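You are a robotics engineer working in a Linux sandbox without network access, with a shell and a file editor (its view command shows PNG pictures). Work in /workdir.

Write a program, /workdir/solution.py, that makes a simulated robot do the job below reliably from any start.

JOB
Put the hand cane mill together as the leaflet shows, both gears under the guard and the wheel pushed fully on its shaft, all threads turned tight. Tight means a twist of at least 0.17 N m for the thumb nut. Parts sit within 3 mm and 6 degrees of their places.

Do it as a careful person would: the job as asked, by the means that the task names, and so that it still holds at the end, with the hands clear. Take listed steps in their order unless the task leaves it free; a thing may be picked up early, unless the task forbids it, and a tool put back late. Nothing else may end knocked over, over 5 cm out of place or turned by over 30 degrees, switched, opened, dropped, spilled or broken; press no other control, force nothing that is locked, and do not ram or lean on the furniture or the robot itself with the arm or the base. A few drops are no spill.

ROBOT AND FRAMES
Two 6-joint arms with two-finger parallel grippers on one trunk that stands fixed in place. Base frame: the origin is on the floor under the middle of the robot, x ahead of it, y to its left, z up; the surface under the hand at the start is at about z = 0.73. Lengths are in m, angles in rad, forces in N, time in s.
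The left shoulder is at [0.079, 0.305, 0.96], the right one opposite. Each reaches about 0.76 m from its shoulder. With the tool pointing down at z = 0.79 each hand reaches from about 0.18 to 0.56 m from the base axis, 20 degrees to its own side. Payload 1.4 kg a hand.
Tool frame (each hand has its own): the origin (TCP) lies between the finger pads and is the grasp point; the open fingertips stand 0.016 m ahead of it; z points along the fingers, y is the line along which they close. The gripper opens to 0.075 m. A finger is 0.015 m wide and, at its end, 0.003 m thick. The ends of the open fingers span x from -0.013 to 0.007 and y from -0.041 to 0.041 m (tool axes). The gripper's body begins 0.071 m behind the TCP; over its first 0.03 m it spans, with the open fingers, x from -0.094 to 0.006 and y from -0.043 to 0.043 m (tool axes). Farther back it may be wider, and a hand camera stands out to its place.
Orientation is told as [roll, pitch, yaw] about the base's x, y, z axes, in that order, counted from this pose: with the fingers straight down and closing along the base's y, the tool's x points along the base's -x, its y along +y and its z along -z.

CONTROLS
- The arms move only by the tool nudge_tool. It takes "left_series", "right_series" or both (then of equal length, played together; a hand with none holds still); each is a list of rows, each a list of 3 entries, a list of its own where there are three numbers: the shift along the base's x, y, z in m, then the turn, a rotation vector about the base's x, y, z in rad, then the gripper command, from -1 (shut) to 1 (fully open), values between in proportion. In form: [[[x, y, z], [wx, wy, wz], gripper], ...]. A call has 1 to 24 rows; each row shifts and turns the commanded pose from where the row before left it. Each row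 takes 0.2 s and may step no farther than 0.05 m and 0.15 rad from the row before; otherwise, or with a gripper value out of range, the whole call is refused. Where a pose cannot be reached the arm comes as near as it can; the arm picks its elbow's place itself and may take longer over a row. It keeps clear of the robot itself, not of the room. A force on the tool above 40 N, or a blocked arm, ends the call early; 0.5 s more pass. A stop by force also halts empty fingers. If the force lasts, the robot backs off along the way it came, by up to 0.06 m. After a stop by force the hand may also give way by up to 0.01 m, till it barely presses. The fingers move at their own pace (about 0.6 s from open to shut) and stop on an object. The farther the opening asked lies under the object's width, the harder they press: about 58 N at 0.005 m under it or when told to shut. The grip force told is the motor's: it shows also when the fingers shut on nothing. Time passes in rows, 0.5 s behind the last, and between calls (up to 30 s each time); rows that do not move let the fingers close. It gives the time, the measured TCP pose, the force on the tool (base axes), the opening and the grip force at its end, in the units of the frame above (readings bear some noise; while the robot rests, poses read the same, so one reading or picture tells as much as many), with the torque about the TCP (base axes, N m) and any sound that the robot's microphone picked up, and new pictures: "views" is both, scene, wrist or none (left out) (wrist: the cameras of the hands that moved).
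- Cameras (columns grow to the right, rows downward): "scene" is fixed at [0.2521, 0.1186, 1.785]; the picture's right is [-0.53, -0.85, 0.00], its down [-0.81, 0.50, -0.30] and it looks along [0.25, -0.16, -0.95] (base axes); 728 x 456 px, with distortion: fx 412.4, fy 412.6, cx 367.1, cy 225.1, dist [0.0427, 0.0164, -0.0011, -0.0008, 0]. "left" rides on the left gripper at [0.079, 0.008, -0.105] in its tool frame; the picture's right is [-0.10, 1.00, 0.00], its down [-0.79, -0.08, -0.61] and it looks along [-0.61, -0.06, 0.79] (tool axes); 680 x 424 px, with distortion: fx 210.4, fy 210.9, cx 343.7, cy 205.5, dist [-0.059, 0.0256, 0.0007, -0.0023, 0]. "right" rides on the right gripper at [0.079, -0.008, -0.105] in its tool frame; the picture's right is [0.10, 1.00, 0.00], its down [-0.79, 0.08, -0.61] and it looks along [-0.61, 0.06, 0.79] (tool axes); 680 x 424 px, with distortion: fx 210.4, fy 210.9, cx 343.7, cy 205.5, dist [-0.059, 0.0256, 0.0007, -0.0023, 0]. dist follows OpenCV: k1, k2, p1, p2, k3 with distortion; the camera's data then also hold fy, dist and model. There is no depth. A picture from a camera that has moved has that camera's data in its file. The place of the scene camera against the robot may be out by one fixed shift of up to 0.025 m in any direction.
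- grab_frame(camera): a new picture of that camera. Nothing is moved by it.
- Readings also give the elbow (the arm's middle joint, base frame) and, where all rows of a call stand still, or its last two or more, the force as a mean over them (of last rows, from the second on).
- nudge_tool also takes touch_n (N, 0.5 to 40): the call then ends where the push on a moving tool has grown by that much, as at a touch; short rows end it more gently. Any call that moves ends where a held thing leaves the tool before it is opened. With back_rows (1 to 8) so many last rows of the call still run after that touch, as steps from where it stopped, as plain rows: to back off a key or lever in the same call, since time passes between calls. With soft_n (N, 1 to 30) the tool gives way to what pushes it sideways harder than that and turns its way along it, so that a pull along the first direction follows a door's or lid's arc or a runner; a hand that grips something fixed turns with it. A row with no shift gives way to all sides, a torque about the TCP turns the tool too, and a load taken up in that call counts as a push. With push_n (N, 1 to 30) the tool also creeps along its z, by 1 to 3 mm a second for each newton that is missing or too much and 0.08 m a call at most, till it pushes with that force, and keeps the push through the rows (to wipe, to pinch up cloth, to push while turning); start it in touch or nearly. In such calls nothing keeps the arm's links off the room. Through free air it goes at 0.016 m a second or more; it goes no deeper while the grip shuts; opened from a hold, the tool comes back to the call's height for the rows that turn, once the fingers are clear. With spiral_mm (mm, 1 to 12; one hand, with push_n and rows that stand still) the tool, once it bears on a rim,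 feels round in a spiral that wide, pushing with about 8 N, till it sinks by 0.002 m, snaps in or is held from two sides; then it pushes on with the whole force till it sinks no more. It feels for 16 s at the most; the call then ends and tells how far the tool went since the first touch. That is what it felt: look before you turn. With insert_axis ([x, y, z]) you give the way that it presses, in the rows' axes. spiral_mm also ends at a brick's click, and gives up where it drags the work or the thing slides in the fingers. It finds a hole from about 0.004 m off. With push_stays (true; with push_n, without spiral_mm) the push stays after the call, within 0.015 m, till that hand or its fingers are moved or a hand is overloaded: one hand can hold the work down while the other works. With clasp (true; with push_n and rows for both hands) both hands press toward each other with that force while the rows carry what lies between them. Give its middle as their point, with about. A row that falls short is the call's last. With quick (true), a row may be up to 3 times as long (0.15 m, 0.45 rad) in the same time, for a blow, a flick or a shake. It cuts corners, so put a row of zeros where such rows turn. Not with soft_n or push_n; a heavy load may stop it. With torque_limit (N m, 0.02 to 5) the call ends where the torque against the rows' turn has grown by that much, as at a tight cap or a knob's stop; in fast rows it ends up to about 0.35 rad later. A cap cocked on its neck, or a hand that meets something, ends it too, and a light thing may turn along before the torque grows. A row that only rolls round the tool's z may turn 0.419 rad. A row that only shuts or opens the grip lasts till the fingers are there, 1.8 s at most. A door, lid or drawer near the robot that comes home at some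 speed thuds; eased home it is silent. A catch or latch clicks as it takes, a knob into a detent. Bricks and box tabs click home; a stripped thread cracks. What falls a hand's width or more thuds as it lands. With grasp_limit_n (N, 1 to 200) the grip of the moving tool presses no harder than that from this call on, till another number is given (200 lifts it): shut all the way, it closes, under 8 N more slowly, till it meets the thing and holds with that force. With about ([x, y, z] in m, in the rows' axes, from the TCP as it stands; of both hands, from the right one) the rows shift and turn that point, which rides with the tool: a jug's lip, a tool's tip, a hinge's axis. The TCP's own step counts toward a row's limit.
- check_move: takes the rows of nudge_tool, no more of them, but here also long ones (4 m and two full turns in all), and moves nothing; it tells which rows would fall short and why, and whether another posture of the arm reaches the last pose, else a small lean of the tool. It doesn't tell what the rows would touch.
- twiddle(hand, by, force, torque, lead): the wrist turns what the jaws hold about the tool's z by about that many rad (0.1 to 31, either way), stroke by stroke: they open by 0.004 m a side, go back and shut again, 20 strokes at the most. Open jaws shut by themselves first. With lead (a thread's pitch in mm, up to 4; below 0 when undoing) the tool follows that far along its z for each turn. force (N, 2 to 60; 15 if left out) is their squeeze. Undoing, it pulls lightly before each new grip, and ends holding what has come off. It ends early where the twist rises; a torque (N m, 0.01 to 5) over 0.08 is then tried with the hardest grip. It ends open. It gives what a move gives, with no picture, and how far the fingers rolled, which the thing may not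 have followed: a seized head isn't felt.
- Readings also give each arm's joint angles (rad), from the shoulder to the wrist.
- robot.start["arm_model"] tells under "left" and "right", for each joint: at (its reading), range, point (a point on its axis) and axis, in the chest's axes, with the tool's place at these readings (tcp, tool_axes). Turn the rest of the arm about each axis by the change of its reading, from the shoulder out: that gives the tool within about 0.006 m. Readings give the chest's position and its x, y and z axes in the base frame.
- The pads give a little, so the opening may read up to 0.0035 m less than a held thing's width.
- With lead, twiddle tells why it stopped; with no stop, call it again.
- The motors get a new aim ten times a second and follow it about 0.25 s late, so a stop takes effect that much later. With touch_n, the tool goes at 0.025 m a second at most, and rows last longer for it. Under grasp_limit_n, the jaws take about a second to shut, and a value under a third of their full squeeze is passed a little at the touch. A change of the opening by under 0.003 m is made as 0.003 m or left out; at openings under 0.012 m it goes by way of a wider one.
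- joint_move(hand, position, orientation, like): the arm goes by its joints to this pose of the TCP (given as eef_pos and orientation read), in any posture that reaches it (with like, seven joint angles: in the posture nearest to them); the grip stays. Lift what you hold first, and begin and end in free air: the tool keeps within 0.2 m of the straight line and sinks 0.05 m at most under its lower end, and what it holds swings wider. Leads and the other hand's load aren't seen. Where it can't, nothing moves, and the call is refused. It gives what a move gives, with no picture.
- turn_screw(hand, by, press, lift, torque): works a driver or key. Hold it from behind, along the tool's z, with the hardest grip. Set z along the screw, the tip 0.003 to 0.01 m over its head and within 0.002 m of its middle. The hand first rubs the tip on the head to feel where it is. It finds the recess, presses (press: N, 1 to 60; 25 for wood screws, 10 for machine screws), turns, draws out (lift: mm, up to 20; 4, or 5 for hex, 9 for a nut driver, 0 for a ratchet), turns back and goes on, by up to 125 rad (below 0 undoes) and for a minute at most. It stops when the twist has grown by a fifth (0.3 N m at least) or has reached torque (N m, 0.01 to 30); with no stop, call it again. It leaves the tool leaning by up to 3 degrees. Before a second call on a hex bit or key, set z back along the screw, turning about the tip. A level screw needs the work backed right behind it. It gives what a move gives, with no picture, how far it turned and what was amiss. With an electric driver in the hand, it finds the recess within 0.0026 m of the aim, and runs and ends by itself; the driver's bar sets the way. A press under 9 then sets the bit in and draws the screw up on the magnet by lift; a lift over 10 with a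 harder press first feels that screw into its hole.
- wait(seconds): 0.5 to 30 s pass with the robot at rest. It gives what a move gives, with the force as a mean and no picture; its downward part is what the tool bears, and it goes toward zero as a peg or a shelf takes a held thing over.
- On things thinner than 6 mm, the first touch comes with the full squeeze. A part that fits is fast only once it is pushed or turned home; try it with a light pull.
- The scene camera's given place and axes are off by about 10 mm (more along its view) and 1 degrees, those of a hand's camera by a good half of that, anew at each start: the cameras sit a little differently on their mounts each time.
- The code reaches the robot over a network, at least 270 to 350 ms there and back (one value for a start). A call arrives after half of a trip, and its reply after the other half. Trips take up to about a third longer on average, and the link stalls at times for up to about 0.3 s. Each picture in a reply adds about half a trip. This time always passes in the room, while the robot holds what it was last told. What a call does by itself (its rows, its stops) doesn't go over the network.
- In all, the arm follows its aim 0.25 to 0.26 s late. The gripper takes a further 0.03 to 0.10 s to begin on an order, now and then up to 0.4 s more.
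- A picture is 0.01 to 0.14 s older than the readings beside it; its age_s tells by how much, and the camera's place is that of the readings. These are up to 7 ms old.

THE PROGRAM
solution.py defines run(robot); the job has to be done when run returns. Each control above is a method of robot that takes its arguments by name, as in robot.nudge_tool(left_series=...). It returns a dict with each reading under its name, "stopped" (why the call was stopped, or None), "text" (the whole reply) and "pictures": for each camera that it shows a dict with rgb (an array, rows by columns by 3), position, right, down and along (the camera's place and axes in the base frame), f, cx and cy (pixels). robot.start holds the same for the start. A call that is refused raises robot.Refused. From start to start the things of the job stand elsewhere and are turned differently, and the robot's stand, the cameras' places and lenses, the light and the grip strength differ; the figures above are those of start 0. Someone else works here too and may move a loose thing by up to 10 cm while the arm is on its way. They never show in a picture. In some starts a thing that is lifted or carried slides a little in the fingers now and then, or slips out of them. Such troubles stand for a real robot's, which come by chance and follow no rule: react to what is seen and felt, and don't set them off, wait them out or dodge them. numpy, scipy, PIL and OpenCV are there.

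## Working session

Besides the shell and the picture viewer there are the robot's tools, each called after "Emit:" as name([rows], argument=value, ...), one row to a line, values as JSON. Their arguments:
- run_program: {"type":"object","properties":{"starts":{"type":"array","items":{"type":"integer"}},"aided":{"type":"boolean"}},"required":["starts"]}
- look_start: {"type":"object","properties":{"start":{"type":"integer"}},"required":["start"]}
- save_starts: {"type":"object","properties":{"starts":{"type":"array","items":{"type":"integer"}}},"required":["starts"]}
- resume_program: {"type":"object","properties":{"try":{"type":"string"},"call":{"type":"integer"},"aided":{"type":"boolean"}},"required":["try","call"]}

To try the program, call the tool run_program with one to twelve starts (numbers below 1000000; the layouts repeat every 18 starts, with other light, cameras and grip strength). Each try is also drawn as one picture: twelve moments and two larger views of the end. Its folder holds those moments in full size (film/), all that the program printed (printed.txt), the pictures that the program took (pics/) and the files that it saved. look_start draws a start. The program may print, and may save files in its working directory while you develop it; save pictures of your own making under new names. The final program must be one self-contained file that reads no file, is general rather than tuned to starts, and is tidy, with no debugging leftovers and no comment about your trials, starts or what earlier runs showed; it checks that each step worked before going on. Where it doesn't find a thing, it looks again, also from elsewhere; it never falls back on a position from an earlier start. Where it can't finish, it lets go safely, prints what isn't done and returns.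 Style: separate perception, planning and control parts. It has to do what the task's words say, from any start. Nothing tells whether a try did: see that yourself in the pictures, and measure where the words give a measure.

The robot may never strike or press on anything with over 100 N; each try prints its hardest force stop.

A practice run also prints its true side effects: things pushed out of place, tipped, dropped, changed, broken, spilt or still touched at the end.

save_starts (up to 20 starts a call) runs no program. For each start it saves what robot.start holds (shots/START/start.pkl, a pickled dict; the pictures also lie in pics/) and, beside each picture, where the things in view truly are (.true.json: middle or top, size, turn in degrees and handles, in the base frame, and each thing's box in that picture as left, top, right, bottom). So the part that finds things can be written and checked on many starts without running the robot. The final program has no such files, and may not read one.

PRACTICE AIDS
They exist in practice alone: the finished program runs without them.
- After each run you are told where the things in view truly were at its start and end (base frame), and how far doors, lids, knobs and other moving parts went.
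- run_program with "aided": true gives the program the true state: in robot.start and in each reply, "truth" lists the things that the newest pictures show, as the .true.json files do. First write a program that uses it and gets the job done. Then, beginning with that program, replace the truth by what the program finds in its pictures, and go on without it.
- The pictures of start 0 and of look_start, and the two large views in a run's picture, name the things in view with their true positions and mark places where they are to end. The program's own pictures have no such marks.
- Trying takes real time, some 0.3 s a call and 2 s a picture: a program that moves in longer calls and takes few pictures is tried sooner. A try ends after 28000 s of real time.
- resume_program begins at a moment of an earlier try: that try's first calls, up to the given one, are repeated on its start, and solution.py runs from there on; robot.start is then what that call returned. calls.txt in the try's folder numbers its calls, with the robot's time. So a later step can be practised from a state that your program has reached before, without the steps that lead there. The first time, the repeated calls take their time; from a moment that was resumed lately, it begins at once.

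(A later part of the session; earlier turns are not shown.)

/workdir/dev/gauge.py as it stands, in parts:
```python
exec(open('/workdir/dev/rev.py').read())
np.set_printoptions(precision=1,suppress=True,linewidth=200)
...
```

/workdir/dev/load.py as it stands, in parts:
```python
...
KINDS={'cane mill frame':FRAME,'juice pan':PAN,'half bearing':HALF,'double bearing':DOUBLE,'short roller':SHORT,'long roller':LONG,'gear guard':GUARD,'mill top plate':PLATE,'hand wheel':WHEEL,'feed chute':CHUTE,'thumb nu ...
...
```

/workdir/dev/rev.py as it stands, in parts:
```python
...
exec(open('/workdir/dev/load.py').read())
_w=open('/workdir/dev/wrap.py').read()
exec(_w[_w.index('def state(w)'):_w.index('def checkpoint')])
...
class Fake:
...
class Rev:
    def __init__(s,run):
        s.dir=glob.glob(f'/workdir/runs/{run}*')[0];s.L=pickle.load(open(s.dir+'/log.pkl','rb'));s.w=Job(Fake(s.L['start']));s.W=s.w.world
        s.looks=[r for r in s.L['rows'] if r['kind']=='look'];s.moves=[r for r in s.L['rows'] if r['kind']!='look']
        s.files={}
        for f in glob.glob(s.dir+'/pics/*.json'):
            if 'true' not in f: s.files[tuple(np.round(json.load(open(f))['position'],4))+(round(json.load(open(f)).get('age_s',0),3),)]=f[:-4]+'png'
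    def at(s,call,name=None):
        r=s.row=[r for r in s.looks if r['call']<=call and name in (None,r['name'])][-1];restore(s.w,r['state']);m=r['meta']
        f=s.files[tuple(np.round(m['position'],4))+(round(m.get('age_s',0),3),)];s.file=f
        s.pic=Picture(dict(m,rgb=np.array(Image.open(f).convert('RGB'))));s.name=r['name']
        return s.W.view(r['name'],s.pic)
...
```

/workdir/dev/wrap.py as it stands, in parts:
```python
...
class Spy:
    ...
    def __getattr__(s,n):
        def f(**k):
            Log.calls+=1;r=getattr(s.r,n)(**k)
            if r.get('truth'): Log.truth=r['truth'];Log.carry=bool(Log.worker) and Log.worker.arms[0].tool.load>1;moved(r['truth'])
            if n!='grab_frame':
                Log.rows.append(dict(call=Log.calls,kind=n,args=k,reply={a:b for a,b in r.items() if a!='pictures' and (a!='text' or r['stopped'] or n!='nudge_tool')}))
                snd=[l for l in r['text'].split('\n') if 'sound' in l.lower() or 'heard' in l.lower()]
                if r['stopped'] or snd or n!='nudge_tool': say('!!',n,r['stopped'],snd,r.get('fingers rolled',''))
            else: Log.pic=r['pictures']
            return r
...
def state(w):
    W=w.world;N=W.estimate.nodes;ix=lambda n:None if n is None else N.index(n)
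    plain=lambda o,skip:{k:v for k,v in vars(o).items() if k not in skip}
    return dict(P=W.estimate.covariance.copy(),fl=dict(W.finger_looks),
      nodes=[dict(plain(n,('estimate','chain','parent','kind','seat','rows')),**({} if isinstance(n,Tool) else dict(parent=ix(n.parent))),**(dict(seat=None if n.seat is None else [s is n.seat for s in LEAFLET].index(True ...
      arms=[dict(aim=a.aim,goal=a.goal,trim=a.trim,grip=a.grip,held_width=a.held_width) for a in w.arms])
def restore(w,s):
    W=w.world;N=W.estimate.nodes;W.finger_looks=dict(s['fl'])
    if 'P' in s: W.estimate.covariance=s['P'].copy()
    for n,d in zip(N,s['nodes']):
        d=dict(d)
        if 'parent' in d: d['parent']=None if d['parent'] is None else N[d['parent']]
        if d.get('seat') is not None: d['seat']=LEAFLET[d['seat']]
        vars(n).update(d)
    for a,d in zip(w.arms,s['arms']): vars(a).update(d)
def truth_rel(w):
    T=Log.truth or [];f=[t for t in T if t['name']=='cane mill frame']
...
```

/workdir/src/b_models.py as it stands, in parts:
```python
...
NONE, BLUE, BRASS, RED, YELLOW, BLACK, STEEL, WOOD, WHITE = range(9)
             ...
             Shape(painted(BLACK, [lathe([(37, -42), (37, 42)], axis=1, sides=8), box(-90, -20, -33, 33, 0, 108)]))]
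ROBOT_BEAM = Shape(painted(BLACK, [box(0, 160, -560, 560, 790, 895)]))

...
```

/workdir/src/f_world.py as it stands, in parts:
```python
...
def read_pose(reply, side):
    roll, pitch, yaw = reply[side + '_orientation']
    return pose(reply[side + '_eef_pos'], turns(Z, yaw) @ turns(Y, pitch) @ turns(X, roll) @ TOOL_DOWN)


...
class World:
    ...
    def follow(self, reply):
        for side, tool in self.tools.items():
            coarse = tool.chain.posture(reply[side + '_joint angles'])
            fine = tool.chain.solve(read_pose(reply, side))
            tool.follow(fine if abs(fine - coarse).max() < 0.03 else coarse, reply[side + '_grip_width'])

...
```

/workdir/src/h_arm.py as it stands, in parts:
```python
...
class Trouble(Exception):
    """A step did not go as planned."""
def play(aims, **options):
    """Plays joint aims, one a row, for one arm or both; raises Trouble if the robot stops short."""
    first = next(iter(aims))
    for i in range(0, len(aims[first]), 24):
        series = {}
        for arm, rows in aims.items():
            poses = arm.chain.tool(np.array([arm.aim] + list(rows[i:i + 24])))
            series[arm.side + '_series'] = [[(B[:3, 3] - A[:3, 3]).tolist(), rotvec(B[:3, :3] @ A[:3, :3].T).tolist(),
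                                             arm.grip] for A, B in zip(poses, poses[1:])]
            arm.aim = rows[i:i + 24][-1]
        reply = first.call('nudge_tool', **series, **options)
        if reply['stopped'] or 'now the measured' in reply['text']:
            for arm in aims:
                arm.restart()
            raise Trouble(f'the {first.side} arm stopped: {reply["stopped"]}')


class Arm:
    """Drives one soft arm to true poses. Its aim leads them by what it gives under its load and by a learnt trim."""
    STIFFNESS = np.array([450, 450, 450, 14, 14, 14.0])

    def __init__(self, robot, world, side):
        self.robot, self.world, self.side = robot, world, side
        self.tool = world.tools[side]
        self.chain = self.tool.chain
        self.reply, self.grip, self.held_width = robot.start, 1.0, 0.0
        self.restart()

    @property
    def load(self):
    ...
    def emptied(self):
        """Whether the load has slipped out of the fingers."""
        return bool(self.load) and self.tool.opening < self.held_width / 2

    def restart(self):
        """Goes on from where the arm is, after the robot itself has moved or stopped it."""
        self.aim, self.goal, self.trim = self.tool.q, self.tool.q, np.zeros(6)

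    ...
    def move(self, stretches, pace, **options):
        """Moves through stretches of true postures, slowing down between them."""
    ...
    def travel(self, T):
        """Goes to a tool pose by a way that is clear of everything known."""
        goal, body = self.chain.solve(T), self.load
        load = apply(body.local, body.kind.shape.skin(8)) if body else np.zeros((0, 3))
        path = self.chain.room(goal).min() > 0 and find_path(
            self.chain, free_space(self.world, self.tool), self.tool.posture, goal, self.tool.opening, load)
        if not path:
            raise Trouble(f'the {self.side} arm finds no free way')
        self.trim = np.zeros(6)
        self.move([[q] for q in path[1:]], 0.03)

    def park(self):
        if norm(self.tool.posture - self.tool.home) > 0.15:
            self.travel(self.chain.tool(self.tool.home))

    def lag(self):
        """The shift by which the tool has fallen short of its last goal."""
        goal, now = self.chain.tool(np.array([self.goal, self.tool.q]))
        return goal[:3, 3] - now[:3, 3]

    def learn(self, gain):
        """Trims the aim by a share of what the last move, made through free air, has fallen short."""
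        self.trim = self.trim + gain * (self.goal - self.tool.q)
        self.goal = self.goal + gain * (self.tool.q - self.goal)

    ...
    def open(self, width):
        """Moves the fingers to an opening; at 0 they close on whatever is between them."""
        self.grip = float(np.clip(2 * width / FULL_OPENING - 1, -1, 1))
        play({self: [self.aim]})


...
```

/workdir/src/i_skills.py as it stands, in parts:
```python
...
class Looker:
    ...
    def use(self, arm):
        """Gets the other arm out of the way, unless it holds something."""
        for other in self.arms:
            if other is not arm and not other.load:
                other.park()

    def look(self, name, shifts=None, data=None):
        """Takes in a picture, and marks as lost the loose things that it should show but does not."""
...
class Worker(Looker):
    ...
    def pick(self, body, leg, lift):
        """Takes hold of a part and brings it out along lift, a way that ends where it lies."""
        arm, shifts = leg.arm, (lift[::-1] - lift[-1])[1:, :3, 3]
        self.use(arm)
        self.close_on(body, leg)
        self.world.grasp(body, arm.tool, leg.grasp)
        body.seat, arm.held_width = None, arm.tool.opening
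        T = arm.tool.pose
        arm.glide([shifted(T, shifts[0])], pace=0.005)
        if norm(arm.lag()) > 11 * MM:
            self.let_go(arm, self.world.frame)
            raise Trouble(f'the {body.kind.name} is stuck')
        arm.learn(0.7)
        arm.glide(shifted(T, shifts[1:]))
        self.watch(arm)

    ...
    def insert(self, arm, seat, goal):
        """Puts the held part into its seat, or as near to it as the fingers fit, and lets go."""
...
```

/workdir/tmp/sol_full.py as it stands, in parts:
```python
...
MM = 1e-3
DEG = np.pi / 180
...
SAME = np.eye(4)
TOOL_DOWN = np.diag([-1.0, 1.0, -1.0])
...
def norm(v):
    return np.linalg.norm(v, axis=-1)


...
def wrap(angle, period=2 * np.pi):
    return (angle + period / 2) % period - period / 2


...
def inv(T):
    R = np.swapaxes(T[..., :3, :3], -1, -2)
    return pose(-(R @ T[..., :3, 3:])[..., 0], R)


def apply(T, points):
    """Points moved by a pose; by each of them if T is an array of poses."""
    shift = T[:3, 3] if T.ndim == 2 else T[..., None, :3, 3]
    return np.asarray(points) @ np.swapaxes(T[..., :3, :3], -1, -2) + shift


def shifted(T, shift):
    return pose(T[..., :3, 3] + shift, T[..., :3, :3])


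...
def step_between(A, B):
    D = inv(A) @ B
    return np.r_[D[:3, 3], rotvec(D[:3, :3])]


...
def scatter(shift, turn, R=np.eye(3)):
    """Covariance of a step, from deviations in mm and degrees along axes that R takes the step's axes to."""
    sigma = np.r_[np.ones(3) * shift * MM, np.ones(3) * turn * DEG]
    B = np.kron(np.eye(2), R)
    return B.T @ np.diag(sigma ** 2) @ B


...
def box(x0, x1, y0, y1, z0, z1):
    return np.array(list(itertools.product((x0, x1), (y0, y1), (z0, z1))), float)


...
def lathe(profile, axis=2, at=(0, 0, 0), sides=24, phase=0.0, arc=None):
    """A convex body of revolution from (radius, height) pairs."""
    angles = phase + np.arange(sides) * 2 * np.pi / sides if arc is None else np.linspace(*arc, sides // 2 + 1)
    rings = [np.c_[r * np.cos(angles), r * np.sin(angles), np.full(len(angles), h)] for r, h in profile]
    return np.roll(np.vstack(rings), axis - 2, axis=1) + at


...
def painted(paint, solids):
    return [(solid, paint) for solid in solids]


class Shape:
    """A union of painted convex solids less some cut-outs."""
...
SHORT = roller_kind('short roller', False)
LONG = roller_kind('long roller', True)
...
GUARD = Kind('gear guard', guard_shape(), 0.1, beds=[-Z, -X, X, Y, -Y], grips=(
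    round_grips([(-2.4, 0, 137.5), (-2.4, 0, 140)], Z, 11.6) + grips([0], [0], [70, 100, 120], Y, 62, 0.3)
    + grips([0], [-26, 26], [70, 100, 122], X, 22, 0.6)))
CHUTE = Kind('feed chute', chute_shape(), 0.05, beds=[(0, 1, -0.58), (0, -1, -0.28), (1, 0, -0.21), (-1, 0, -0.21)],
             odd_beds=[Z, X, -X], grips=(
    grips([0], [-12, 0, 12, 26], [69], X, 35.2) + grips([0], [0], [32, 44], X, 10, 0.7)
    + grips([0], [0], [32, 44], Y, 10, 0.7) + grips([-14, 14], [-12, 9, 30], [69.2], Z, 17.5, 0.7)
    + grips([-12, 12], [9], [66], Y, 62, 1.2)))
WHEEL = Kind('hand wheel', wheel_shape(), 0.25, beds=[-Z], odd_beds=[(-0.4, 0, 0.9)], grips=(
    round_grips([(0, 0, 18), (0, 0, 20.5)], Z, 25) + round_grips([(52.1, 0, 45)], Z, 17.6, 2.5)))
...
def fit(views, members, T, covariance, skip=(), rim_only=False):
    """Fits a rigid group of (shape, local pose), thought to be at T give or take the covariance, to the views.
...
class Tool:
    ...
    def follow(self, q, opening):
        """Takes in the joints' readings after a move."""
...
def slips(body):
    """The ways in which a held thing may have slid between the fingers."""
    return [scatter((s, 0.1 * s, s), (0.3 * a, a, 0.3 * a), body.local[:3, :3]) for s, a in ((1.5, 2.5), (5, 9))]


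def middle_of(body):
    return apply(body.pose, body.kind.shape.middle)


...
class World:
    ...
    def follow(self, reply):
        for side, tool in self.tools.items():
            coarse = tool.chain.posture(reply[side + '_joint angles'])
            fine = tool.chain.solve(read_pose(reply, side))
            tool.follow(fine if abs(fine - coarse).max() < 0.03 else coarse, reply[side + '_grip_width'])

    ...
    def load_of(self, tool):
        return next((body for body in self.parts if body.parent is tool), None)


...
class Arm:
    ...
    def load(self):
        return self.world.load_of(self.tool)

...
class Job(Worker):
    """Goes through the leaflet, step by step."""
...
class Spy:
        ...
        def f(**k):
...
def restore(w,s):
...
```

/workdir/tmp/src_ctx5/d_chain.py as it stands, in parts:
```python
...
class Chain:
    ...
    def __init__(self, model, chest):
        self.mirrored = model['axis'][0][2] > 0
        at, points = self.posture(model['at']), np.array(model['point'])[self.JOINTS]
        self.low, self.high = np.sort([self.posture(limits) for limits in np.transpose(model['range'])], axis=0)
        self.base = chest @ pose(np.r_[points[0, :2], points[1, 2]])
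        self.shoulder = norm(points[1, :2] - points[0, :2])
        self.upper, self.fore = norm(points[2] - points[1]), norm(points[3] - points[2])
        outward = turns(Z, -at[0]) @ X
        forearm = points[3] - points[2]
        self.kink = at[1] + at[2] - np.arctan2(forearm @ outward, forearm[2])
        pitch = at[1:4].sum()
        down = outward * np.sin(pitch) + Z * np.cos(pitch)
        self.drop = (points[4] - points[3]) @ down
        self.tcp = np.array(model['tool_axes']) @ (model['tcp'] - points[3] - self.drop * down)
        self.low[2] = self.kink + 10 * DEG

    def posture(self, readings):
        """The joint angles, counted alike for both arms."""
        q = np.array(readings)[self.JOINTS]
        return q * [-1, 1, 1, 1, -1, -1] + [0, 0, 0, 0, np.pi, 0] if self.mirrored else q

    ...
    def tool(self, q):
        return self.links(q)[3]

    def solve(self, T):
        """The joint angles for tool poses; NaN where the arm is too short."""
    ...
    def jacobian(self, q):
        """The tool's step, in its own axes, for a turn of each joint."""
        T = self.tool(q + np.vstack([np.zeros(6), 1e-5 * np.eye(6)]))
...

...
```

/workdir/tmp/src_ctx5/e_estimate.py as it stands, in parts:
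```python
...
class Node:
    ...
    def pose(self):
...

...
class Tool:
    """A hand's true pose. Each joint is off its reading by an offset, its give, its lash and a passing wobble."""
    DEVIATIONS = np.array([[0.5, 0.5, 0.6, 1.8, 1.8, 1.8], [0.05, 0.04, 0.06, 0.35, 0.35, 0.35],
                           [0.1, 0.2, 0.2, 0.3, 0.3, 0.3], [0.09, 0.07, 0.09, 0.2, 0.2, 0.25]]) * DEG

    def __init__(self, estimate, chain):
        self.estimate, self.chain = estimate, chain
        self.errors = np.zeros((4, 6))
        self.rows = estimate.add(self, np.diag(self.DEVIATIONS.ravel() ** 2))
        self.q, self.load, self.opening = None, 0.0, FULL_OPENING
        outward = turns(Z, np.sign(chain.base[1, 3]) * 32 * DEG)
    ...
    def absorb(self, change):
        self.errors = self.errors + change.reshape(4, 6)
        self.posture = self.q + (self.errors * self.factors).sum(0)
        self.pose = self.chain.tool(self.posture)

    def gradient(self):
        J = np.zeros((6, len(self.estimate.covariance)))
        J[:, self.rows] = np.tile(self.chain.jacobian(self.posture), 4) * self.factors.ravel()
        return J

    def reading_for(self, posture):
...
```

```bash
cd /workdir; f(){ sed -E 's/(lef|rig)[0-9]:[0-9\/]+ //g; s/ +/ /g; s/\[ /[/g' runs/017_start$1/log.txt | awk -v a=$2 -v b=$3 '$1+0>=a && $1+0<=b' | cut -c1-${4:-150}; }; f 12 621 634; echo; f 12 1381 1392; echo; f 7 188 198
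```

```text
621 look right han17:67/472 *top16:78/231
622 > r 5 p [674. -343.8 761.7] lag [-0.4 -0.5 -0.7] [-0. 0.1 -0.1] F [-3.9 -0.4 0.3] w 31.5
623 > r 1 p [674.2 -343.2 761.3] lag [-0.4 -0.8 0.1] [0. 0.3 0. ] F [3. -0.7 1.7] w 11.8
624 > r 7 p [669.1 -342.3 765.2] lag [4.8 -0.9 9.7] [-0.1 -1.4 -0. ] F [4.8 -1. -6.3] w 11.8
625 !! nudge_tool stopped in row 5 (right hand): the held thing left the tool; the commanded pose is now the measured one [] 
625 > r 6 p [681.8 -343.9 805.7] lag [0. 0. 0.] [0. 0. 0.] F [3.2 -0.9 0. ] w 0.0
625 TROUBLE pick the right arm stopped: stopped in row 5 (right hand): the held thing left the tool; the commanded pose is now the measured one
625 TROUBLE fetch the right arm stopped: stopped in row 5 (right hand): the held thing left the tool; the commanded pose is now the measured one
625 recover 
626 look right han17:71/505
626 locate top_plate16
626 search top_plate16 [685.8 -345. 750. ] 0.33
626 -> fit 0.79/218[673.1 -343.8 747.7] fit 0.72/221[673.2 -343.8 747.7] fit 0.52/238[657.2 -344.8 747.5]
626 inspect [673.1 -343.8 747.7] 0.1753
627 > r 1 p [683.5 -344.6 808.6] lag [-1. -0.3 -1.9] [-0. 0.1 -0.1] F [0.6 0.1 0.4] w 74.5
628 > r 14 p [584.5 -376.5 893.4] lag [-1.2 0. 1.2] [0.6 0.3 -0.1] F [3.5 -1. -0.3] w 74.5
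629 look right thu14:80/81 han17:80/116
629 search top_plate16 [673.1 -343.8 747.7] 0.12
629 -> fit 0.79/164[673.5 -343.7 747.6] fit 0.55/187[669.8 -343.6 749.1] fit 0.58/159[673.7 -345.2 736.5]
629 adopt top_plate16 fit 0.79/164
629 inspect [673.5 -343.7 747.6] 0.1032 
630 > r 9 p [630.3 -306.7 837.1] lag [0.1 -0.9 -3.1] [0. -0. -0.2] F [-3.9 -0.7 0. ] w 74.5
631 look right top16:81/261 thu14:81/77 han17:85/71
631 search top_plate16 [673.5 -343.8 747.3] 0.025
631 -> fit 0.79/241[673.4 -343.8 747.3] fit 0.82/207[673.3 -343.6 747.5] fit 0.81/199[673.3 -343.6 747.5]
631 adopt top_plate16 fit 0.79/241
631 fetch top_plate16 top plate 
631 route R 2.0
631 pick top_plate16 right w11 g[-11.5 0. 24.9] z[59 0 -81] seat 
631 close_on top_plate16 right w11 g[-11.5 0. 24.9] z[59 0 -81] seat
632 > r 1 p [629.5 -305.8 836.6] lag [1.1 -0.6 -2. ] [-0.1 -0.2 -0.1] F [2.2 0.1 -0.6] w 31.9
633 > r 17 p [661.7 -343.9 803.7] lag [0. -0.2 -2.8] [-0. 0.2 0.3] F [-3.9 0.5 0.6] w 31.9
634 look right han17:72/558 *top16:81/292

1381 > l 1 p [339.4 232.8 747. ] lag [-0.2 -0.1 -0.2] [0.1 0. -0.2] F [0.3 0.4 3.7] w 61.6
1382 > l 7 p [339.3 232.3 759.4] lag [0.1 0.5 0.9] [-0.1 0.1 0.1] F [0.5 0.8 -1.7] w 61.6
1383 > l 6 p [340.8 232.6 785.8] lag [-1.4 0.2 1.2] [-0.1 0. -0.1] F [0.8 0.9 -2.9] w 61.6
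1384 look left fra0:71/221 *gea9:67/356
1384 deliver left gear guard 
1384 set_down left 
1385 MOVED gear guard [342. 240. 780.] [315. 257. 741.] tilt 90
1385 !! nudge_tool stopped in row 6 (left hand): the held thing left the tool; the commanded pose is now the measured one [] 
1385 > l 23 p [296.7 251.8 835.4] lag [0. 0. 0.] [0. 0. 0.] F [1.9 0.7 -1.3] w 51.6
1385 TROUBLE set_down the left arm stopped: stopped in row 6 (left hand): the held thing left the tool; the commanded pose is now the measured one
1385 TROUBLE deliver the left arm stopped: stopped in row 6 (left hand): the held thing left the tool; the commanded pose is now the measured one
1385 recover 
1385 deliver left gear guard 
1385 set_down left 
1387 > l 35 p [558.5 178.1 782.2] lag [0.8 0.2 -1.6] [-0. 0.4 -0.5] F [-2.5 2.4 1.4] w 0.0
1387 TROUBLE set_down the gear guard has slipped out
1387 TROUBLE deliver the gear guard has slipped out
1387 recover 
1388 look left lef1:61/576
1388 locate gear_guard9
1388 search gear_guard9 [559.5 180.8 750. ] 0.33
1388 -> fit 0.77/422[313.4 248.7 741.9] fit 0.60/418[297.2 248.5 731.5] fit 0.60/414[309.8 235. 740.7]
1388 inspect [313.4 248.7 741.9] 0.1864
1389 > l 1 p [559.2 179.6 781.1] lag [0.4 -0.5 -0.5] [-0.2 0.4 -0.3] F [0. 0.3 -0.2] w 75.0
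1390 > l 17 p [280.8 189. 915.8] lag [-2.2 -0.8 -1.2] [0.1 0.1 0.1] F [1.3 -1.4 -0.1] w 75.0
1391 look left fra0:58/175 top16:58/159 jui8:73/72 thu14:69/90 lef1:56/136
1391 search gear_guard9 [313.4 248.7 741.9] 0.12
1391 -> fit 0.72/269[312.1 248.4 742. ] fit 0.78/121[312.1 250. 740.1] fit 0.60/268[310.6 236.2 743.5]
1391 adopt gear_guard9 fit 0.72/269
1391 inspect [312.1 248.4 742. ] 0.1074 
1392 > l 11 p [343. 275.8 841.4] lag [0. -1.6 0.1] [-0.2 0.3 -0.2] F [-2.3 -0.2 -0.3] w 75.0

188 > r 5 p [354.4 -55.2 893.8] lag [0. 1.1 -0.5] [-0.1 -0.1 0.1] F [0.7 0. -1.3] w 22.4
189 > r 5 p [355.4 -53.8 893.4] lag [-1. -0.3 -0.1] [-0.1 -0.1 0.1] F [-0.6 0.2 0.5] w 22.4
190 > r 5 p [354.1 -54.1 893. ] lag [0.3 -0. 0.3] [-0.2 -0. -0. ] F [-0.5 0.8 -1.2] w 22.4
191 look right fra0:74/367 han17:63/281 jui8:81/175 gea9:67/116 sho7:50/35 lon15:56/167 fee10:64/72 dou4:38/38 hal3:57/74 *hal11:78/148
192 > r 2 p [354.2 -54. 888.7] lag [0.2 -0.1 -0. ] [-0.1 0. 0.1] F [0. -0.6 0.3] w 22.4
193 > r 2 p [354.2 -53.9 885.4] lag [0.2 -0.2 -1.2] [-0.2 0.1 0.1] F [-0.3 -0.2 -0.3] w 22.4
194 > r 6 p [354.3 -54.8 876.8] lag [0.1 0.6 -3.3] [0.3 0.5 0.4] F [-16.9 -12. 16.6] w 22.7
195 !! nudge_tool stopped in row 5 (right hand): the force on the tool passed its limit at 40 N (the readings are from after the stop); the commanded 
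195 > r 6 p [355.9 -54.9 874.2] lag [0. 0. 0.] [0. 0. 0.] F [-15.2 -10.8 16.4] w 22.4
196 > r 7 p [353.3 -55.3 901.5] lag [0.8 1.4 6.1] [0.9 -0.2 -0.1] F [-0.1 1. -2.6] w 22.4
196 TROUBLE insert the right arm stopped: stopped in row 5 (right hand): the force on the tool passed its limit at 40 N (the readings are from after t
196 TROUBLE deliver the right arm stopped: stopped in row 5 (right hand): the force on the tool passed its limit at 40 N (the readings are from after 
196 recover 
196 deliver right half bearing 
196 set_down right 
197 MOVED half bearing [442. -188. 789.] [341. -178. 781.] tilt 71
198 > r 25 p [338.9 -182. 794.9] lag [1.4 0.4 4.6] [0. 0.2 -0.3] F [-0.8 0.5 -1.3] w 22.4
```

```bash
cd /workdir; git status 2>/dev/null | head -3; cp -r src tmp/src_ctx7; python - <<'EOF'
import sys;sys.path.insert(0,'/workdir/dev');from ed import *
# --- chain: offsets move the limits and the base
sub('d_chain.py','''        self.low, self.high = np.sort([self.posture(limits) for limits in np.transpose(model['range'])], axis=0)
        self.base = chest @ pose(np.r_[points[0, :2], points[1, 2]])
''','''        self.limits = np.sort([self.posture(limits) for limits in np.transpose(model['range'])], axis=0)
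        self.base = self.mount = chest @ pose(np.r_[points[0, :2], points[1, 2]])
''')
sub('d_chain.py','''        self.low[2] = self.kink + 10 * DEG
''','''        self.limits[0, 2] = self.kink + 10 * DEG
        self.gauge = self.solve(pose(self.mount[:3, 3] + (0.41, 0, -0.12), TOOL_DOWN))
        self.adjust(np.zeros(6))

    def adjust(self, offsets):
        """Allows for joints that are off their readings. The readings give the tool's place rightly in the gauge posture."""
        self.low, self.high = self.limits + offsets
        self.shift = (self.tool(self.gauge) - self.tool(self.gauge + offsets))[:3, 3]
        self.base = shifted(self.mount, self.shift)
''')
sub('e_estimate.py','[[0.5, 0.5, 0.6, 1.8, 1.8, 1.8], ','[[0.5, 0.45, 0.55, 2.4, 2.4, 2.4], ')
sub('e_estimate.py','''        self.posture = self.q + (self.errors * self.factors).sum(0)
''','''        self.chain.adjust(self.errors[0])
        self.posture = self.q + (self.errors * self.factors).sum(0)
''')
sub('e_estimate.py','''        J = np.zeros((6, len(self.estimate.covariance)))
        J[:, self.rows] = np.tile(self.chain.jacobian(self.posture), 4) * self.factors.ravel()
        return J
''','''        J, gauge = np.zeros((6, len(self.estimate.covariance))), self.chain.gauge + self.errors[0]
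        J[:, self.rows] = np.tile(self.chain.jacobian(self.posture), 4) * self.factors.ravel()
        J[:3, self.rows][:, :6] -= self.pose[:3, :3].T @ self.chain.tool(gauge)[:3, :3] @ self.chain.jacobian(gauge)[:3]
        return J
''')
sub('f_world.py','fine = tool.chain.solve(read_pose(reply, side))','fine = tool.chain.solve(shifted(read_pose(reply, side), tool.chain.shift))')
# --- robot body
sub('b_models.py','ROBOT_BEAM = Shape(painted(BLACK, [box(0, 160, -560, 560, 790, 895)]))',
'''TRUNK = Shape(painted(BLACK, [box(0, 178, -560, 560, 790, 912)]
                      + [lathe([(85, 912), (85, 990)], at=(60, y, 0), sides=8) for y in (-305, 305)]))''')
sub('g_planner.py','ROBOT_BEAM','TRUNK')
# --- play
sub('h_arm.py','''        if reply['stopped'] or 'now the measured' in reply['text']:
            for arm in aims:
                arm.restart()
            raise Trouble(f'the {first.side} arm stopped: {reply["stopped"]}')
''','''        if reply['stopped'] or 'now the measured' in reply['text'] or 'out of reach' in reply['text']:
            for arm in aims:
                arm.restart()
                arm.dropped = 'left the tool' in (reply['stopped'] or '')
            raise Trouble(f'the {first.side} arm stopped: {reply["stopped"] or "out of reach"}')
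''')
sub('h_arm.py','self.reply, self.grip, self.held_width = robot.start, 1.0, 0.0','self.reply, self.grip, self.held_width, self.dropped = robot.start, 1.0, 0.0, False')
sub('h_arm.py','return bool(self.load) and self.tool.opening < self.held_width / 2','return bool(self.load) and (self.dropped or self.tool.opening < self.held_width / 2)')
sub('h_arm.py','''        self.move([[q] for q in path[1:]], 0.03)
''','''        self.move([[q] for q in path[1:]], 0.03)
        self.check_lag()
''')
sub('h_arm.py','''    def learn(self, gain):
        """Trims the aim by a share of what the last move, made through free air, has fallen short."""
        self.trim = self.trim + gain * (self.goal - self.tool.q)
''','''    def check_lag(self):
        """After a move through free air the arm has to be near its goal."""
        if norm(self.lag()) > 22 * MM or abs(self.goal - self.tool.q).max() > 5 * DEG:
            self.restart()
            raise Trouble(f'the {self.side} arm has not got where it was sent')

    def learn(self, gain):
        """Trims the aim by a share of what the last move, made through free air, has fallen short."""
        self.check_lag()
        self.trim = np.clip(self.trim + gain * (self.goal - self.tool.q), -self.MOST_TRIM, self.MOST_TRIM)
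''')
sub('h_arm.py','''    STIFFNESS = np.array([450, 450, 450, 14, 14, 14.0])
''','''    STIFFNESS = np.array([450, 450, 450, 14, 14, 14.0])
    MOST_TRIM = np.array([1.5, 2, 2, 4, 4, 4]) * DEG
''')
sub('i_skills.py','body.seat, arm.held_width = None, arm.tool.opening','body.seat, arm.held_width, arm.dropped = None, arm.tool.opening, False')
sub('i_skills.py','''        """Gets the other arm out of the way, unless it holds something."""
        for other in self.arms:
            if other is not arm and not other.load:
                other.park()
''','''        """Gets the other arm out of the way, unless it holds something. If need be, this one makes room first."""
        for other in self.arms:
            if other is not arm and not other.load:
                try:
                    other.park()
                except Trouble:
                    for each in sorted(self.arms, key=lambda each: each is other):
                        each.park()
''')
sub('/workdir/dev/wrap.py',"held_width=a.held_width)","held_width=a.held_width,dropped=a.dropped)")
sub('/workdir/dev/wrap.py',"if r['stopped'] or snd or n!='nudge_tool'","snd+=[l for l in r['text'].split('\\n') if 'out of reach' in l]\n                if r['stopped'] or snd or n!='nudge_tool'")
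sub('/workdir/dev/wrap.py',"        vars(n).update(d)\n","        vars(n).update(d)\n        if isinstance(n,Tool) and not s.get('old'): n.chain.adjust(n.errors[0])\n")
sub('/workdir/dev/rev.py',"s.files={}\n","s.files={}\n        if run[:3]<'020':\n            for r in s.looks: r['state']['old']=1\n")
EOF
cat dev/gauge.py; python - <<'EOF'
import pickle,numpy as np,glob
np.set_printoptions(precision=1,suppress=True,linewidth=200)
exec(open('/workdir/dev/rev.py').read())
T=[]
for run in ('017_start0','017_start9','017_start12'):
    R=Rev(run);t=np.array([[a['trim'] for a in r['state']['arms']] for r in R.looks]).reshape(-1,6)/DEG;print(abs(t).max(0),np.percentile(abs(t),99,axis=0))
print(R.W.tools['left'].chain.mount[:3,3],R.W.tools['left'].chain.gauge/DEG)
EOF
```

```text
exec(open('/workdir/dev/rev.py').read())
np.set_printoptions(precision=1,suppress=True,linewidth=200)
step=int(sys.argv[1])
for run in sys.argv[2:]:
    R=Rev(run);print('==',run);nxt=0
    for r in R.looks:
        f=[t for t in r['truth'] or [] if t['name']=='cane mill frame']
        if r['call']<nxt or not f: continue
        nxt=r['call']+step;restore(R.w,r['state']);W=R.W
        print(r['call'],r['name'][0],'frame err',(middle_of(W.frame)-f[0]['centre'])*1e3,'%.1f'%(wrap(heading(W.frame.pose)-f[0]['yaw']*DEG)/DEG),'off',*[t.errors[0]/DEG for t in W.tools.values()])
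[0.43 0.81 1.57 0.97 1.6  0.7 ] [0.35 0.56 1.23 0.87 0.63 0.52]
[0.32 0.76 0.97 0.89 1.67 0.7 ] [0.21 0.44 0.74 0.72 0.55 0.68]
[0.93 1.3  3.04 1.98 1.4  1.43] [0.59 0.95 2.05 1.6  0.98 0.99]
[0.06 0.3  0.96] [-0.02 45.97 72.31 61.73 90.    0.01]
```

```bash
cd /workdir; python - <<'EOF'
import sys;sys.path.insert(0,'/workdir/dev');from ed import *
sub('h_arm.py','np.array([1.5, 2, 2, 4, 4, 4])','np.array([2, 2.5, 3.5, 4, 4, 4])')
sub('i_skills.py','''                    for each in sorted(self.arms, key=lambda each: each is other):
                        each.park()
''','''                    for each in sorted(self.arms, key=lambda each: each is other):
                        if not each.load:
                            each.park()
''')
EOF
cat > dev/replay.py <<'EOF'
"""Replays the survey of logged runs with the present code; prints the error of the parts against the truth."""
exec(open('/workdir/dev/rev.py').read())
import resource
np.set_printoptions(precision=1,suppress=True,linewidth=200)
def errs(W,T):
    E=[]
    for b in [W.frame]+W.parts:
        c=[t for t in T if KINDS.get(t['name']) is b.kind]
        if b.lost or not c or b.kind in(CHUTE,GUARD,WHEEL,SHORT,LONG): continue
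        m=middle_of(b)-(b is W.frame)*2.8*MM*Z;t=min(c,key=lambda t:norm(t['centre']-m));E.append(m-t['centre'])
    E=np.array(E);return '%d mean %s rms %.1f'%(len(E),np.median(E,0)*1e3,1e3*np.median(norm(E)))
for run in sys.argv[1:]:
    R=Rev(run);w=Job(Fake(R.L['start']));W=w.world;n=0;T=R.L['start']['truth']
    for r in R.L['rows']:
        if r['kind']!='look':
            if r['reply'].get('left_grip_width',1)<.07 or r['reply'].get('right_grip_width',1)<.07: break
            W.follow(r['reply']);continue
        m=r['meta'];f=R.files[tuple(np.round(m['position'],4))+(round(m.get('age_s',0),3),)]
        fits=w.look(r['name'],data=dict(m,rgb=np.array(Image.open(f).convert('RGB'))));n+=1;last=r
        sc=np.mean([f.score for f in fits.values() if f.count>40] or [0])
    restore(R.w,last['state'])
    print(run,n,'new',errs(W,T),'| old',errs(R.W,T),'off',*[t.errors[0]/DEG for t in W.tools.values()],'mem',resource.getrusage(0).ru_maxrss>>10,flush=True)
EOF
(python dev/replay.py 017_start0 017_start2 017_start4 017_start5 017_start6 017_start7 > tmp/r1.txt 2>&1 &  python dev/replay.py 017_start8 017_start9 017_start10 017_start12 017_start15 > tmp/r2.txt 2>&1; wait); cat tmp/r1.txt tmp/r2.txt
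```

```text
017_start0 11 new 11 mean [-1.9 -2.   0.2] rms 3.1 | old 11 mean [-0.  -7.8  0.2] rms 9.1 off [-0.1  0.3  0.  -1.3 -1.6 -2.4] [-0.2 -0.5  0.   0.4 -1.3  2.3] mem 292
017_start2 13 new 10 mean [-1.2  0.8  0. ] rms 2.0 | old 11 mean [ 7.9  6.9 -0. ] rms 11.4 off [-0.1 -0.3 -0.1  1.  -0.8 -0.6] [-0.3 -0.4 -0.4 -2.3 -2.1 -1.6] mem 293
017_start4 11 new 11 mean [ 3.8 -0.2  0.1] rms 4.0 | old 11 mean [ 2.5 -5.4 -0. ] rms 7.2 off [-0.3  0.3 -0.4  0.5 -2.  -2.1] [ 0.6 -0.1 -0.6  1.4 -0.8  1.6] mem 366
017_start5 18 new 10 mean [-2.  -2.  -0.1] rms 3.0 | old 11 mean [-4.1  0.2 -0. ] rms 4.1 off [ 0.2 -0.   0.5  0.5  0.1  0.3] [-0.5 -0.8 -0.4  0.9 -0.5  3.9] mem 366
017_start6 44 new 10 mean [0.2 0.4 0.1] rms 1.7 | old 11 mean [  0.1 -18.6   0.1] rms 22.1 off [ 0.8  0.5  0.3 -7.4  3.7  5.3] [-0.3 -0.   0.5 -0.7 -0.2  0.3] mem 404
017_start7 18 new 10 mean [-0.1 -1.1  0.1] rms 1.1 | old 11 mean [-2.8  3.4  0.1] rms 4.4 off [ 0.1 -0.2  0.3  0.9  0.6 -0.6] [ 0.1 -0.3 -0.   0.3  1.4 -0.8] mem 404
017_start8 13 new 10 mean [ 0.6 -0.7  0.2] rms 1.8 | old 11 mean [-13.4   8.5   0.2] rms 15.7 off [0.5 0.5 0.2 4.1 2.1 0.6] [-0.1 -0.1  0.1  1.2  0.2 -4.3] mem 295
017_start9 13 new 10 mean [-0.5  0.4  0.1] rms 1.0 | old 11 mean [-5.4  3.1  0.2] rms 6.0 off [ 0.8  0.1  0.2  1.3  1.7 -0.5] [-0.1 -0.3  0.1  0.7  0.7  0.7] mem 337
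017_start10 18 new 10 mean [1.4 0.5 0.4] rms 1.7 | old 11 mean [-6.3 -0.6  0.6] rms 6.5 off [-1.2 -0.  -0.5  1.8 -2.8 -4. ] [ 1.1  0.6 -0.2  2.4  1.  -2.9] mem 337
017_start12 36 new 10 mean [-1.2 -1.7  0. ] rms 2.4 | old 11 mean [ -2.3 -10.    0. ] rms 11.8 off [-0.5 -0.3  0.4 -0.7 -2.3  0.1] [-0.1 -0.3 -0.   2.3 -1.  -0.4] mem 346
017_start15 17 new 10 mean [-1.1 -1.1  0.1] rms 1.9 | old 11 mean [ 8.6 -9.9  0.1] rms 13.5 off [ 0.2  0.1  0.  -3.5 -0.1  1.6] [-0.3 -0.3  0.1  0.1 -1.4 -1.7] mem 396
```

```bash
cd /workdir; cat > tmp/slipdata.py <<'EOF'
"""For each look at a held thing: fits from where it was first seen in the hand, narrow and wide, with the true tilt."""
exec(open('/workdir/dev/rev.py').read())
out=[]
for run in sys.argv[2:]:
    R=Rev(run);ep=None
    for r in R.looks:
        if r['name']=='scene': continue
        restore(R.w,r['state']);W=R.W
        b=W.load_of(W.tools[r['name']])
        if b is None or b.lost:
            if not any(x.held for x in W.parts): ep=None
            continue
        c=[t for t in r['truth'] or [] if KINDS.get(t['name']) is b.kind]
        if not c: continue
        t=min(c,key=lambda t:norm(t['centre']-middle_of(b)))
        cam=W.cameras[r['name']];rel=inv(cam.pose)@b.pose
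        if ep is None or ep['b'] is not b: ep=dict(b=b,rel=rel,c=r['call']);continue
        view=R.at(r['call'],r['name']);T=cam.pose@ep['rel'];doubt=scatter(.45,.4)
        fits=[fit([view],[(b.kind.shape,SAME)],T,doubt+s,[b]) for s in [0]+slips(b)]
        tilt=lambda T:np.arccos(np.clip(T[2,0 if b.kind in(SHORT,LONG) else 2],-1,1))/DEG
        out.append(dict(run=run,call=r['call'],ep=ep['c'],kind=b.kind.name,true=t['tilt'],p=apply(inv(b.parent.pose),t['centre']),base=tilt(T),
            fits=[(f.score,f.count,tilt(f.pose),step_between(T,f.pose)) if f.count else (0,0,0,np.zeros(6)) for f in fits]))
pickle.dump(out,open(sys.argv[1],'wb'))
EOF
(python tmp/slipdata.py tmp/sd1.pkl 017_start0 017_start4 017_start5 017_start6 017_start7 > tmp/r1.txt 2>&1 &  python tmp/slipdata.py tmp/sd2.pkl 017_start8 017_start9 017_start10 017_start12 017_start15 > tmp/r2.txt 2>&1; wait); cat tmp/r1.txt tmp/r2.txt
cat > tmp/slipan.py <<'EOF'
import pickle,numpy as np
np.set_printoptions(precision=0,suppress=True,linewidth=200)
D=pickle.load(open('tmp/sd1.pkl','rb'))+pickle.load(open('tmp/sd2.pkl','rb'));print(len(D));n=0;seen={}
for d in D:
    f=d['fits'][0];p0=seen.setdefault((d['run'],d['ep']),d['p'])
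    best=max(d['fits'][1:],key=lambda o:o[0])
    o=best
    if o[0]>.44 and o[1]>.6*f[1] and o[1]>=25 and o[0]>f[0]+.025+5/o[1]:
        n+=1;print(d['run'][9:],d['call'],d['kind'][:6],'true %d base %.0f other %.0f'%(d['true'],d['base'],o[2]),'dp',(d['p']-p0)*1e3,'| %.2f/%d -> %.2f/%d'%(f[0],f[1],o[0],o[1]),'ev %.0f -> %.0f'%((f[0]-.25)*f[1],(o[0]-.25)*o[1]),'%.1fmm %.0fdeg'%(np.linalg.norm(o[3][:3])*1e3,np.linalg.norm(o[3][3:])*57.3))
print(n)
EOF
python tmp/slipan.py | tail -100
```

```text
773
0 282 double true 6 base 3 other 7 dp [0. 0. 0.] | 0.61/252 -> 0.71/241 ev 91 -> 112 5.3mm 6deg
0 290 double true 1 base 6 other 0 dp [ 1. -0. -1.] | 0.62/252 -> 0.70/241 ev 93 -> 108 5.2mm 6deg
0 295 double true 1 base 6 other 0 dp [ 1.  0. -0.] | 0.61/252 -> 0.68/249 ev 91 -> 108 5.3mm 7deg
0 300 double true 1 base 6 other 0 dp [ 0. -0. -0.] | 0.61/252 -> 0.69/245 ev 91 -> 107 5.7mm 6deg
0 859 gear g true 86 base 90 other 86 dp [0. 0. 0.] | 0.58/351 -> 0.72/350 ev 115 -> 166 8.9mm 5deg
0 907 gear g true 2 base 0 other 3 dp [0. 0. 0.] | 0.50/115 -> 0.63/107 ev 28 -> 41 6.8mm 3deg
0 909 gear g true 3 base 2 other 3 dp [-0.  0. -0.] | 0.49/115 -> 0.62/109 ev 28 -> 41 6.9mm 3deg
0 917 gear g true 4 base 3 other 3 dp [-0. -0. -1.] | 0.52/111 -> 0.62/111 ev 30 -> 41 6.8mm 3deg
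0 921 gear g true 5 base 3 other 4 dp [ 0. -1. -1.] | 0.54/112 -> 0.62/111 ev 33 -> 41 6.8mm 3deg
0 931 gear g true 4 base 3 other 4 dp [ 0. -0.  0.] | 0.52/112 -> 0.64/108 ev 31 -> 42 6.8mm 3deg
0 936 gear g true 4 base 3 other 5 dp [ 0.  0. -1.] | 0.53/112 -> 0.61/97 ev 31 -> 35 5.7mm 3deg
0 943 gear g true 5 base 3 other 4 dp [ 0.  0. -1.] | 0.53/115 -> 0.63/110 ev 32 -> 42 6.7mm 3deg
0 960 gear g true 5 base 3 other 4 dp [-1. -0. -1.] | 0.52/112 -> 0.62/106 ev 30 -> 40 7.2mm 3deg
0 965 gear g true 5 base 3 other 5 dp [-0. -1. -1.] | 0.48/113 -> 0.56/108 ev 26 -> 34 9.2mm 3deg
0 1065 hand w true 88 base 90 other 88 dp [0. 0. 0.] | 0.50/396 -> 0.71/434 ev 98 -> 201 2.3mm 2deg
0 1072 hand w true 90 base 91 other 90 dp [-0. -0. -0.] | 0.48/399 -> 0.70/431 ev 94 -> 195 2.3mm 2deg
0 1077 hand w true 90 base 92 other 90 dp [ 0. -0. -0.] | 0.45/394 -> 0.70/431 ev 80 -> 192 2.3mm 2deg
0 1082 hand w true 90 base 92 other 90 dp [-0.  1. -1.] | 0.49/398 -> 0.70/434 ev 95 -> 196 2.3mm 2deg
0 1087 hand w true 90 base 91 other 90 dp [-0.  0. -1.] | 0.49/396 -> 0.71/433 ev 96 -> 199 2.3mm 2deg
0 1095 hand w true 89 base 91 other 90 dp [-0. -0. -1.] | 0.47/383 -> 0.70/419 ev 84 -> 189 2.2mm 2deg
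4 166 half b true 0 base 1 other 11 dp [0. 0. 0.] | 0.63/137 -> 0.70/140 ev 52 -> 63 3.1mm 10deg
5 380 double true 1 base 1 other 2 dp [ 0.  0. -1.] | 0.43/81 -> 0.65/94 ev 15 -> 38 7.3mm 3deg
5 684 double true 0 base 1 other 5 dp [-0. -0. -1.] | 0.37/53 -> 0.69/78 ev 6 -> 34 5.1mm 6deg
6 472 double true 1 base 1 other 1 dp [0. 0. 0.] | 0.62/224 -> 0.74/228 ev 82 -> 111 2.7mm 1deg
6 479 double true 1 base 2 other 1 dp [ 1. -0. -0.] | 0.62/224 -> 0.74/225 ev 82 -> 110 3.0mm 1deg
6 484 double true 0 base 1 other 0 dp [ 0.  0. -1.] | 0.63/224 -> 0.73/228 ev 84 -> 110 2.8mm 1deg
6 518 double true 8 base 7 other 8 dp [0. 0. 0.] | 0.45/241 -> 0.59/232 ev 48 -> 79 4.0mm 3deg
6 527 double true 0 base 3 other 0 dp [ 3. -1.  2.] | 0.54/238 -> 0.66/217 ev 69 -> 88 3.9mm 3deg
6 532 double true 1 base 3 other 0 dp [ 2. -1.  2.] | 0.55/238 -> 0.64/229 ev 72 -> 88 3.9mm 3deg
7 199 half b true 71 base 90 other 90 dp [-5.  7. -6.] | 0.58/146 -> 0.65/126 ev 48 -> 51 6.3mm 1deg
7 234 half b true 1 base 1 other 0 dp [ 0. -0. -0.] | 0.69/115 -> 0.76/120 ev 51 -> 61 3.1mm 1deg
7 434 double true 0 base 0 other 4 dp [0. 1. 2.] | 0.41/57 -> 0.59/82 ev 9 -> 27 2.2mm 5deg
7 870 feed c true 77 base 79 other 78 dp [0. 0. 0.] | 0.47/260 -> 0.72/257 ev 56 -> 122 4.5mm 2deg
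7 962 feed c true 4 base 12 other 10 dp [-3.  1. -3.] | 0.61/239 -> 0.68/249 ev 87 -> 107 7.4mm 2deg
7 967 feed c true 2 base 10 other 7 dp [-3.  2. -3.] | 0.64/238 -> 0.71/247 ev 92 -> 113 8.0mm 3deg
7 972 feed c true 2 base 10 other 8 dp [-3.  1. -4.] | 0.62/220 -> 0.73/243 ev 80 -> 116 7.5mm 2deg
7 977 feed c true 2 base 9 other 5 dp [-3.  1. -3.] | 0.63/234 -> 0.71/239 ev 88 -> 109 6.9mm 5deg
7 984 feed c true 6 base 9 other 1 dp [-4.  1. -6.] | 0.61/227 -> 0.69/242 ev 82 -> 105 9.6mm 9deg
7 991 feed c true 8 base 10 other 5 dp [-5.  1. -8.] | 0.55/182 -> 0.67/244 ev 55 -> 102 11.2mm 5deg
7 1064 feed c true 63 base 70 other 71 dp [ -6.  -1. -19.] | 0.45/238 -> 0.56/234 ev 47 -> 73 3.4mm 3deg
7 1072 feed c true 66 base 69 other 71 dp [ -5.  -1. -18.] | 0.51/237 -> 0.58/235 ev 61 -> 78 2.0mm 4deg
7 1075 feed c true 61 base 66 other 66 dp [ -6.  -1. -19.] | 0.44/229 -> 0.59/235 ev 43 -> 80 7.5mm 4deg
8 186 half b true 1 base 0 other 1 dp [ 2. -0.  0.] | 0.48/76 -> 0.67/79 ev 17 -> 33 0.6mm 1deg
8 235 half b true 0 base 1 other 5 dp [ 1. -1. -1.] | 0.31/61 -> 0.46/61 ev 3 -> 13 1.3mm 4deg
8 517 half b true 177 base 180 other 178 dp [0. 0. 0.] | 0.58/129 -> 0.65/124 ev 42 -> 50 1.1mm 2deg
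8 840 feed c true 78 base 79 other 78 dp [0. 0. 0.] | 0.67/259 -> 0.74/254 ev 110 -> 125 3.6mm 1deg
8 1238 hand w true 90 base 90 other 90 dp [1. 1. 1.] | 0.56/375 -> 0.60/379 ev 117 -> 134 2.0mm 2deg
9 233 short  true 90 base 90 other 90 dp [0. 0. 0.] | 0.40/346 -> 0.45/349 ev 53 -> 69 1.7mm 1deg
9 310 double true 1 base 1 other 2 dp [ 1. -1. -1.] | 0.54/87 -> 0.64/102 ev 25 -> 40 4.8mm 2deg
9 341 double true 1 base 0 other 1 dp [1. 0. 4.] | 0.57/208 -> 0.72/210 ev 67 -> 99 3.3mm 1deg
9 346 double true 1 base 2 other 0 dp [ 2. -0.  4.] | 0.56/208 -> 0.74/208 ev 65 -> 102 3.3mm 2deg
9 348 double true 1 base 2 other 0 dp [ 2. -0.  4.] | 0.56/208 -> 0.75/203 ev 65 -> 102 3.3mm 2deg
9 870 feed c true 4 base 1 other 4 dp [0. 0. 0.] | 0.68/257 -> 0.75/257 ev 110 -> 128 5.9mm 4deg
9 873 feed c true 1 base 4 other 1 dp [ 1. -1.  0.] | 0.67/259 -> 0.74/254 ev 108 -> 125 6.4mm 5deg
9 914 gear g true 4 base 0 other 3 dp [0. 0. 0.] | 0.44/148 -> 0.60/200 ev 28 -> 70 9.4mm 5deg
9 961 gear g true 0 base 1 other 1 dp [ 0.  0. -0.] | 0.67/172 -> 0.73/182 ev 73 -> 87 2.4mm 2deg
10 118 juice  true 0 base 0 other 1 dp [0. 0. 0.] | 0.68/451 -> 0.74/465 ev 192 -> 228 2.5mm 1deg
10 120 juice  true 1 base 1 other 1 dp [1. 0. 1.] | 0.67/451 -> 0.73/469 ev 190 -> 227 2.4mm 2deg
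10 123 juice  true 1 base 2 other 0 dp [-0.  0.  0.] | 0.67/451 -> 0.74/464 ev 189 -> 228 2.4mm 2deg
10 128 juice  true 1 base 2 other 2 dp [-0.  1.  0.] | 0.67/372 -> 0.72/367 ev 155 -> 171 2.7mm 2deg
10 271 short  true 87 base 90 other 87 dp [0. 0. 0.] | 0.38/364 -> 0.50/363 ev 46 -> 91 0.6mm 3deg
10 278 short  true 91 base 94 other 91 dp [ 0.  1. -0.] | 0.39/281 -> 0.47/284 ev 38 -> 61 0.8mm 3deg
10 282 short  true 90 base 93 other 89 dp [-0.  0. -1.] | 0.38/283 -> 0.47/289 ev 38 -> 64 1.1mm 5deg
10 287 short  true 90 base 93 other 90 dp [ 1.  0. -1.] | 0.40/280 -> 0.49/284 ev 43 -> 67 0.8mm 4deg
10 292 short  true 90 base 93 other 88 dp [-0.  1. -1.] | 0.38/278 -> 0.48/287 ev 36 -> 67 1.2mm 5deg
10 299 short  true 90 base 93 other 88 dp [ 0.  1. -1.] | 0.35/246 -> 0.48/240 ev 25 -> 55 1.3mm 5deg
10 981 hand w true 89 base 89 other 90 dp [0. 0. 0.] | 0.19/421 -> 0.71/446 ev -26 -> 206 6.2mm 1deg
10 990 hand w true 89 base 89 other 90 dp [ 1. -1. -1.] | 0.19/421 -> 0.70/443 ev -27 -> 199 6.1mm 1deg
10 992 hand w true 89 base 89 other 90 dp [-0. -0. -1.] | 0.19/420 -> 0.70/445 ev -26 -> 199 6.2mm 1deg
10 1000 hand w true 89 base 89 other 89 dp [-0. -1. -1.] | 0.16/420 -> 0.67/429 ev -38 -> 179 6.0mm 1deg
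12 257 half b true 1 base 0 other 7 dp [0. 0. 0.] | 0.67/150 -> 0.76/147 ev 64 -> 75 2.2mm 7deg
12 262 half b true 7 base 7 other 1 dp [1. 0. 0.] | 0.63/150 -> 0.71/148 ev 57 -> 68 2.0mm 7deg
12 267 half b true 8 base 7 other 0 dp [1. 0. 1.] | 0.63/150 -> 0.71/148 ev 56 -> 68 2.1mm 7deg
12 272 half b true 8 base 7 other 0 dp [0. 0. 1.] | 0.63/150 -> 0.71/146 ev 57 -> 67 2.0mm 7deg
12 277 half b true 8 base 7 other 0 dp [ 1. -0.  0.] | 0.61/150 -> 0.68/137 ev 54 -> 59 2.0mm 7deg
12 283 half b true 7 base 8 other 2 dp [ 2.  1. -0.] | 0.51/117 -> 0.68/113 ev 31 -> 49 2.4mm 6deg
12 422 double true 0 base 0 other 1 dp [-0.  0. -0.] | 0.59/109 -> 0.67/130 ev 37 -> 55 1.3mm 1deg
12 443 double true 5 base 0 other 5 dp [0. 0. 0.] | 0.41/196 -> 0.61/183 ev 32 -> 65 4.5mm 5deg
12 450 double true 0 base 4 other 1 dp [-1.  0.  0.] | 0.41/194 -> 0.59/180 ev 31 -> 62 4.8mm 5deg
12 455 double true 0 base 5 other 1 dp [-1.  1. -0.] | 0.39/194 -> 0.57/176 ev 27 -> 57 6.1mm 5deg
12 458 double true 1 base 5 other 0 dp [-1.  0. -0.] | 0.40/194 -> 0.53/177 ev 30 -> 50 6.0mm 5deg
12 550 half b true 180 base 180 other 179 dp [ 0.  0. -1.] | 0.62/133 -> 0.69/134 ev 50 -> 59 0.2mm 1deg
12 1262 gear g true 85 base 89 other 86 dp [0. 0. 0.] | 0.49/98 -> 0.61/82 ev 24 -> 30 11.1mm 4deg
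83
```

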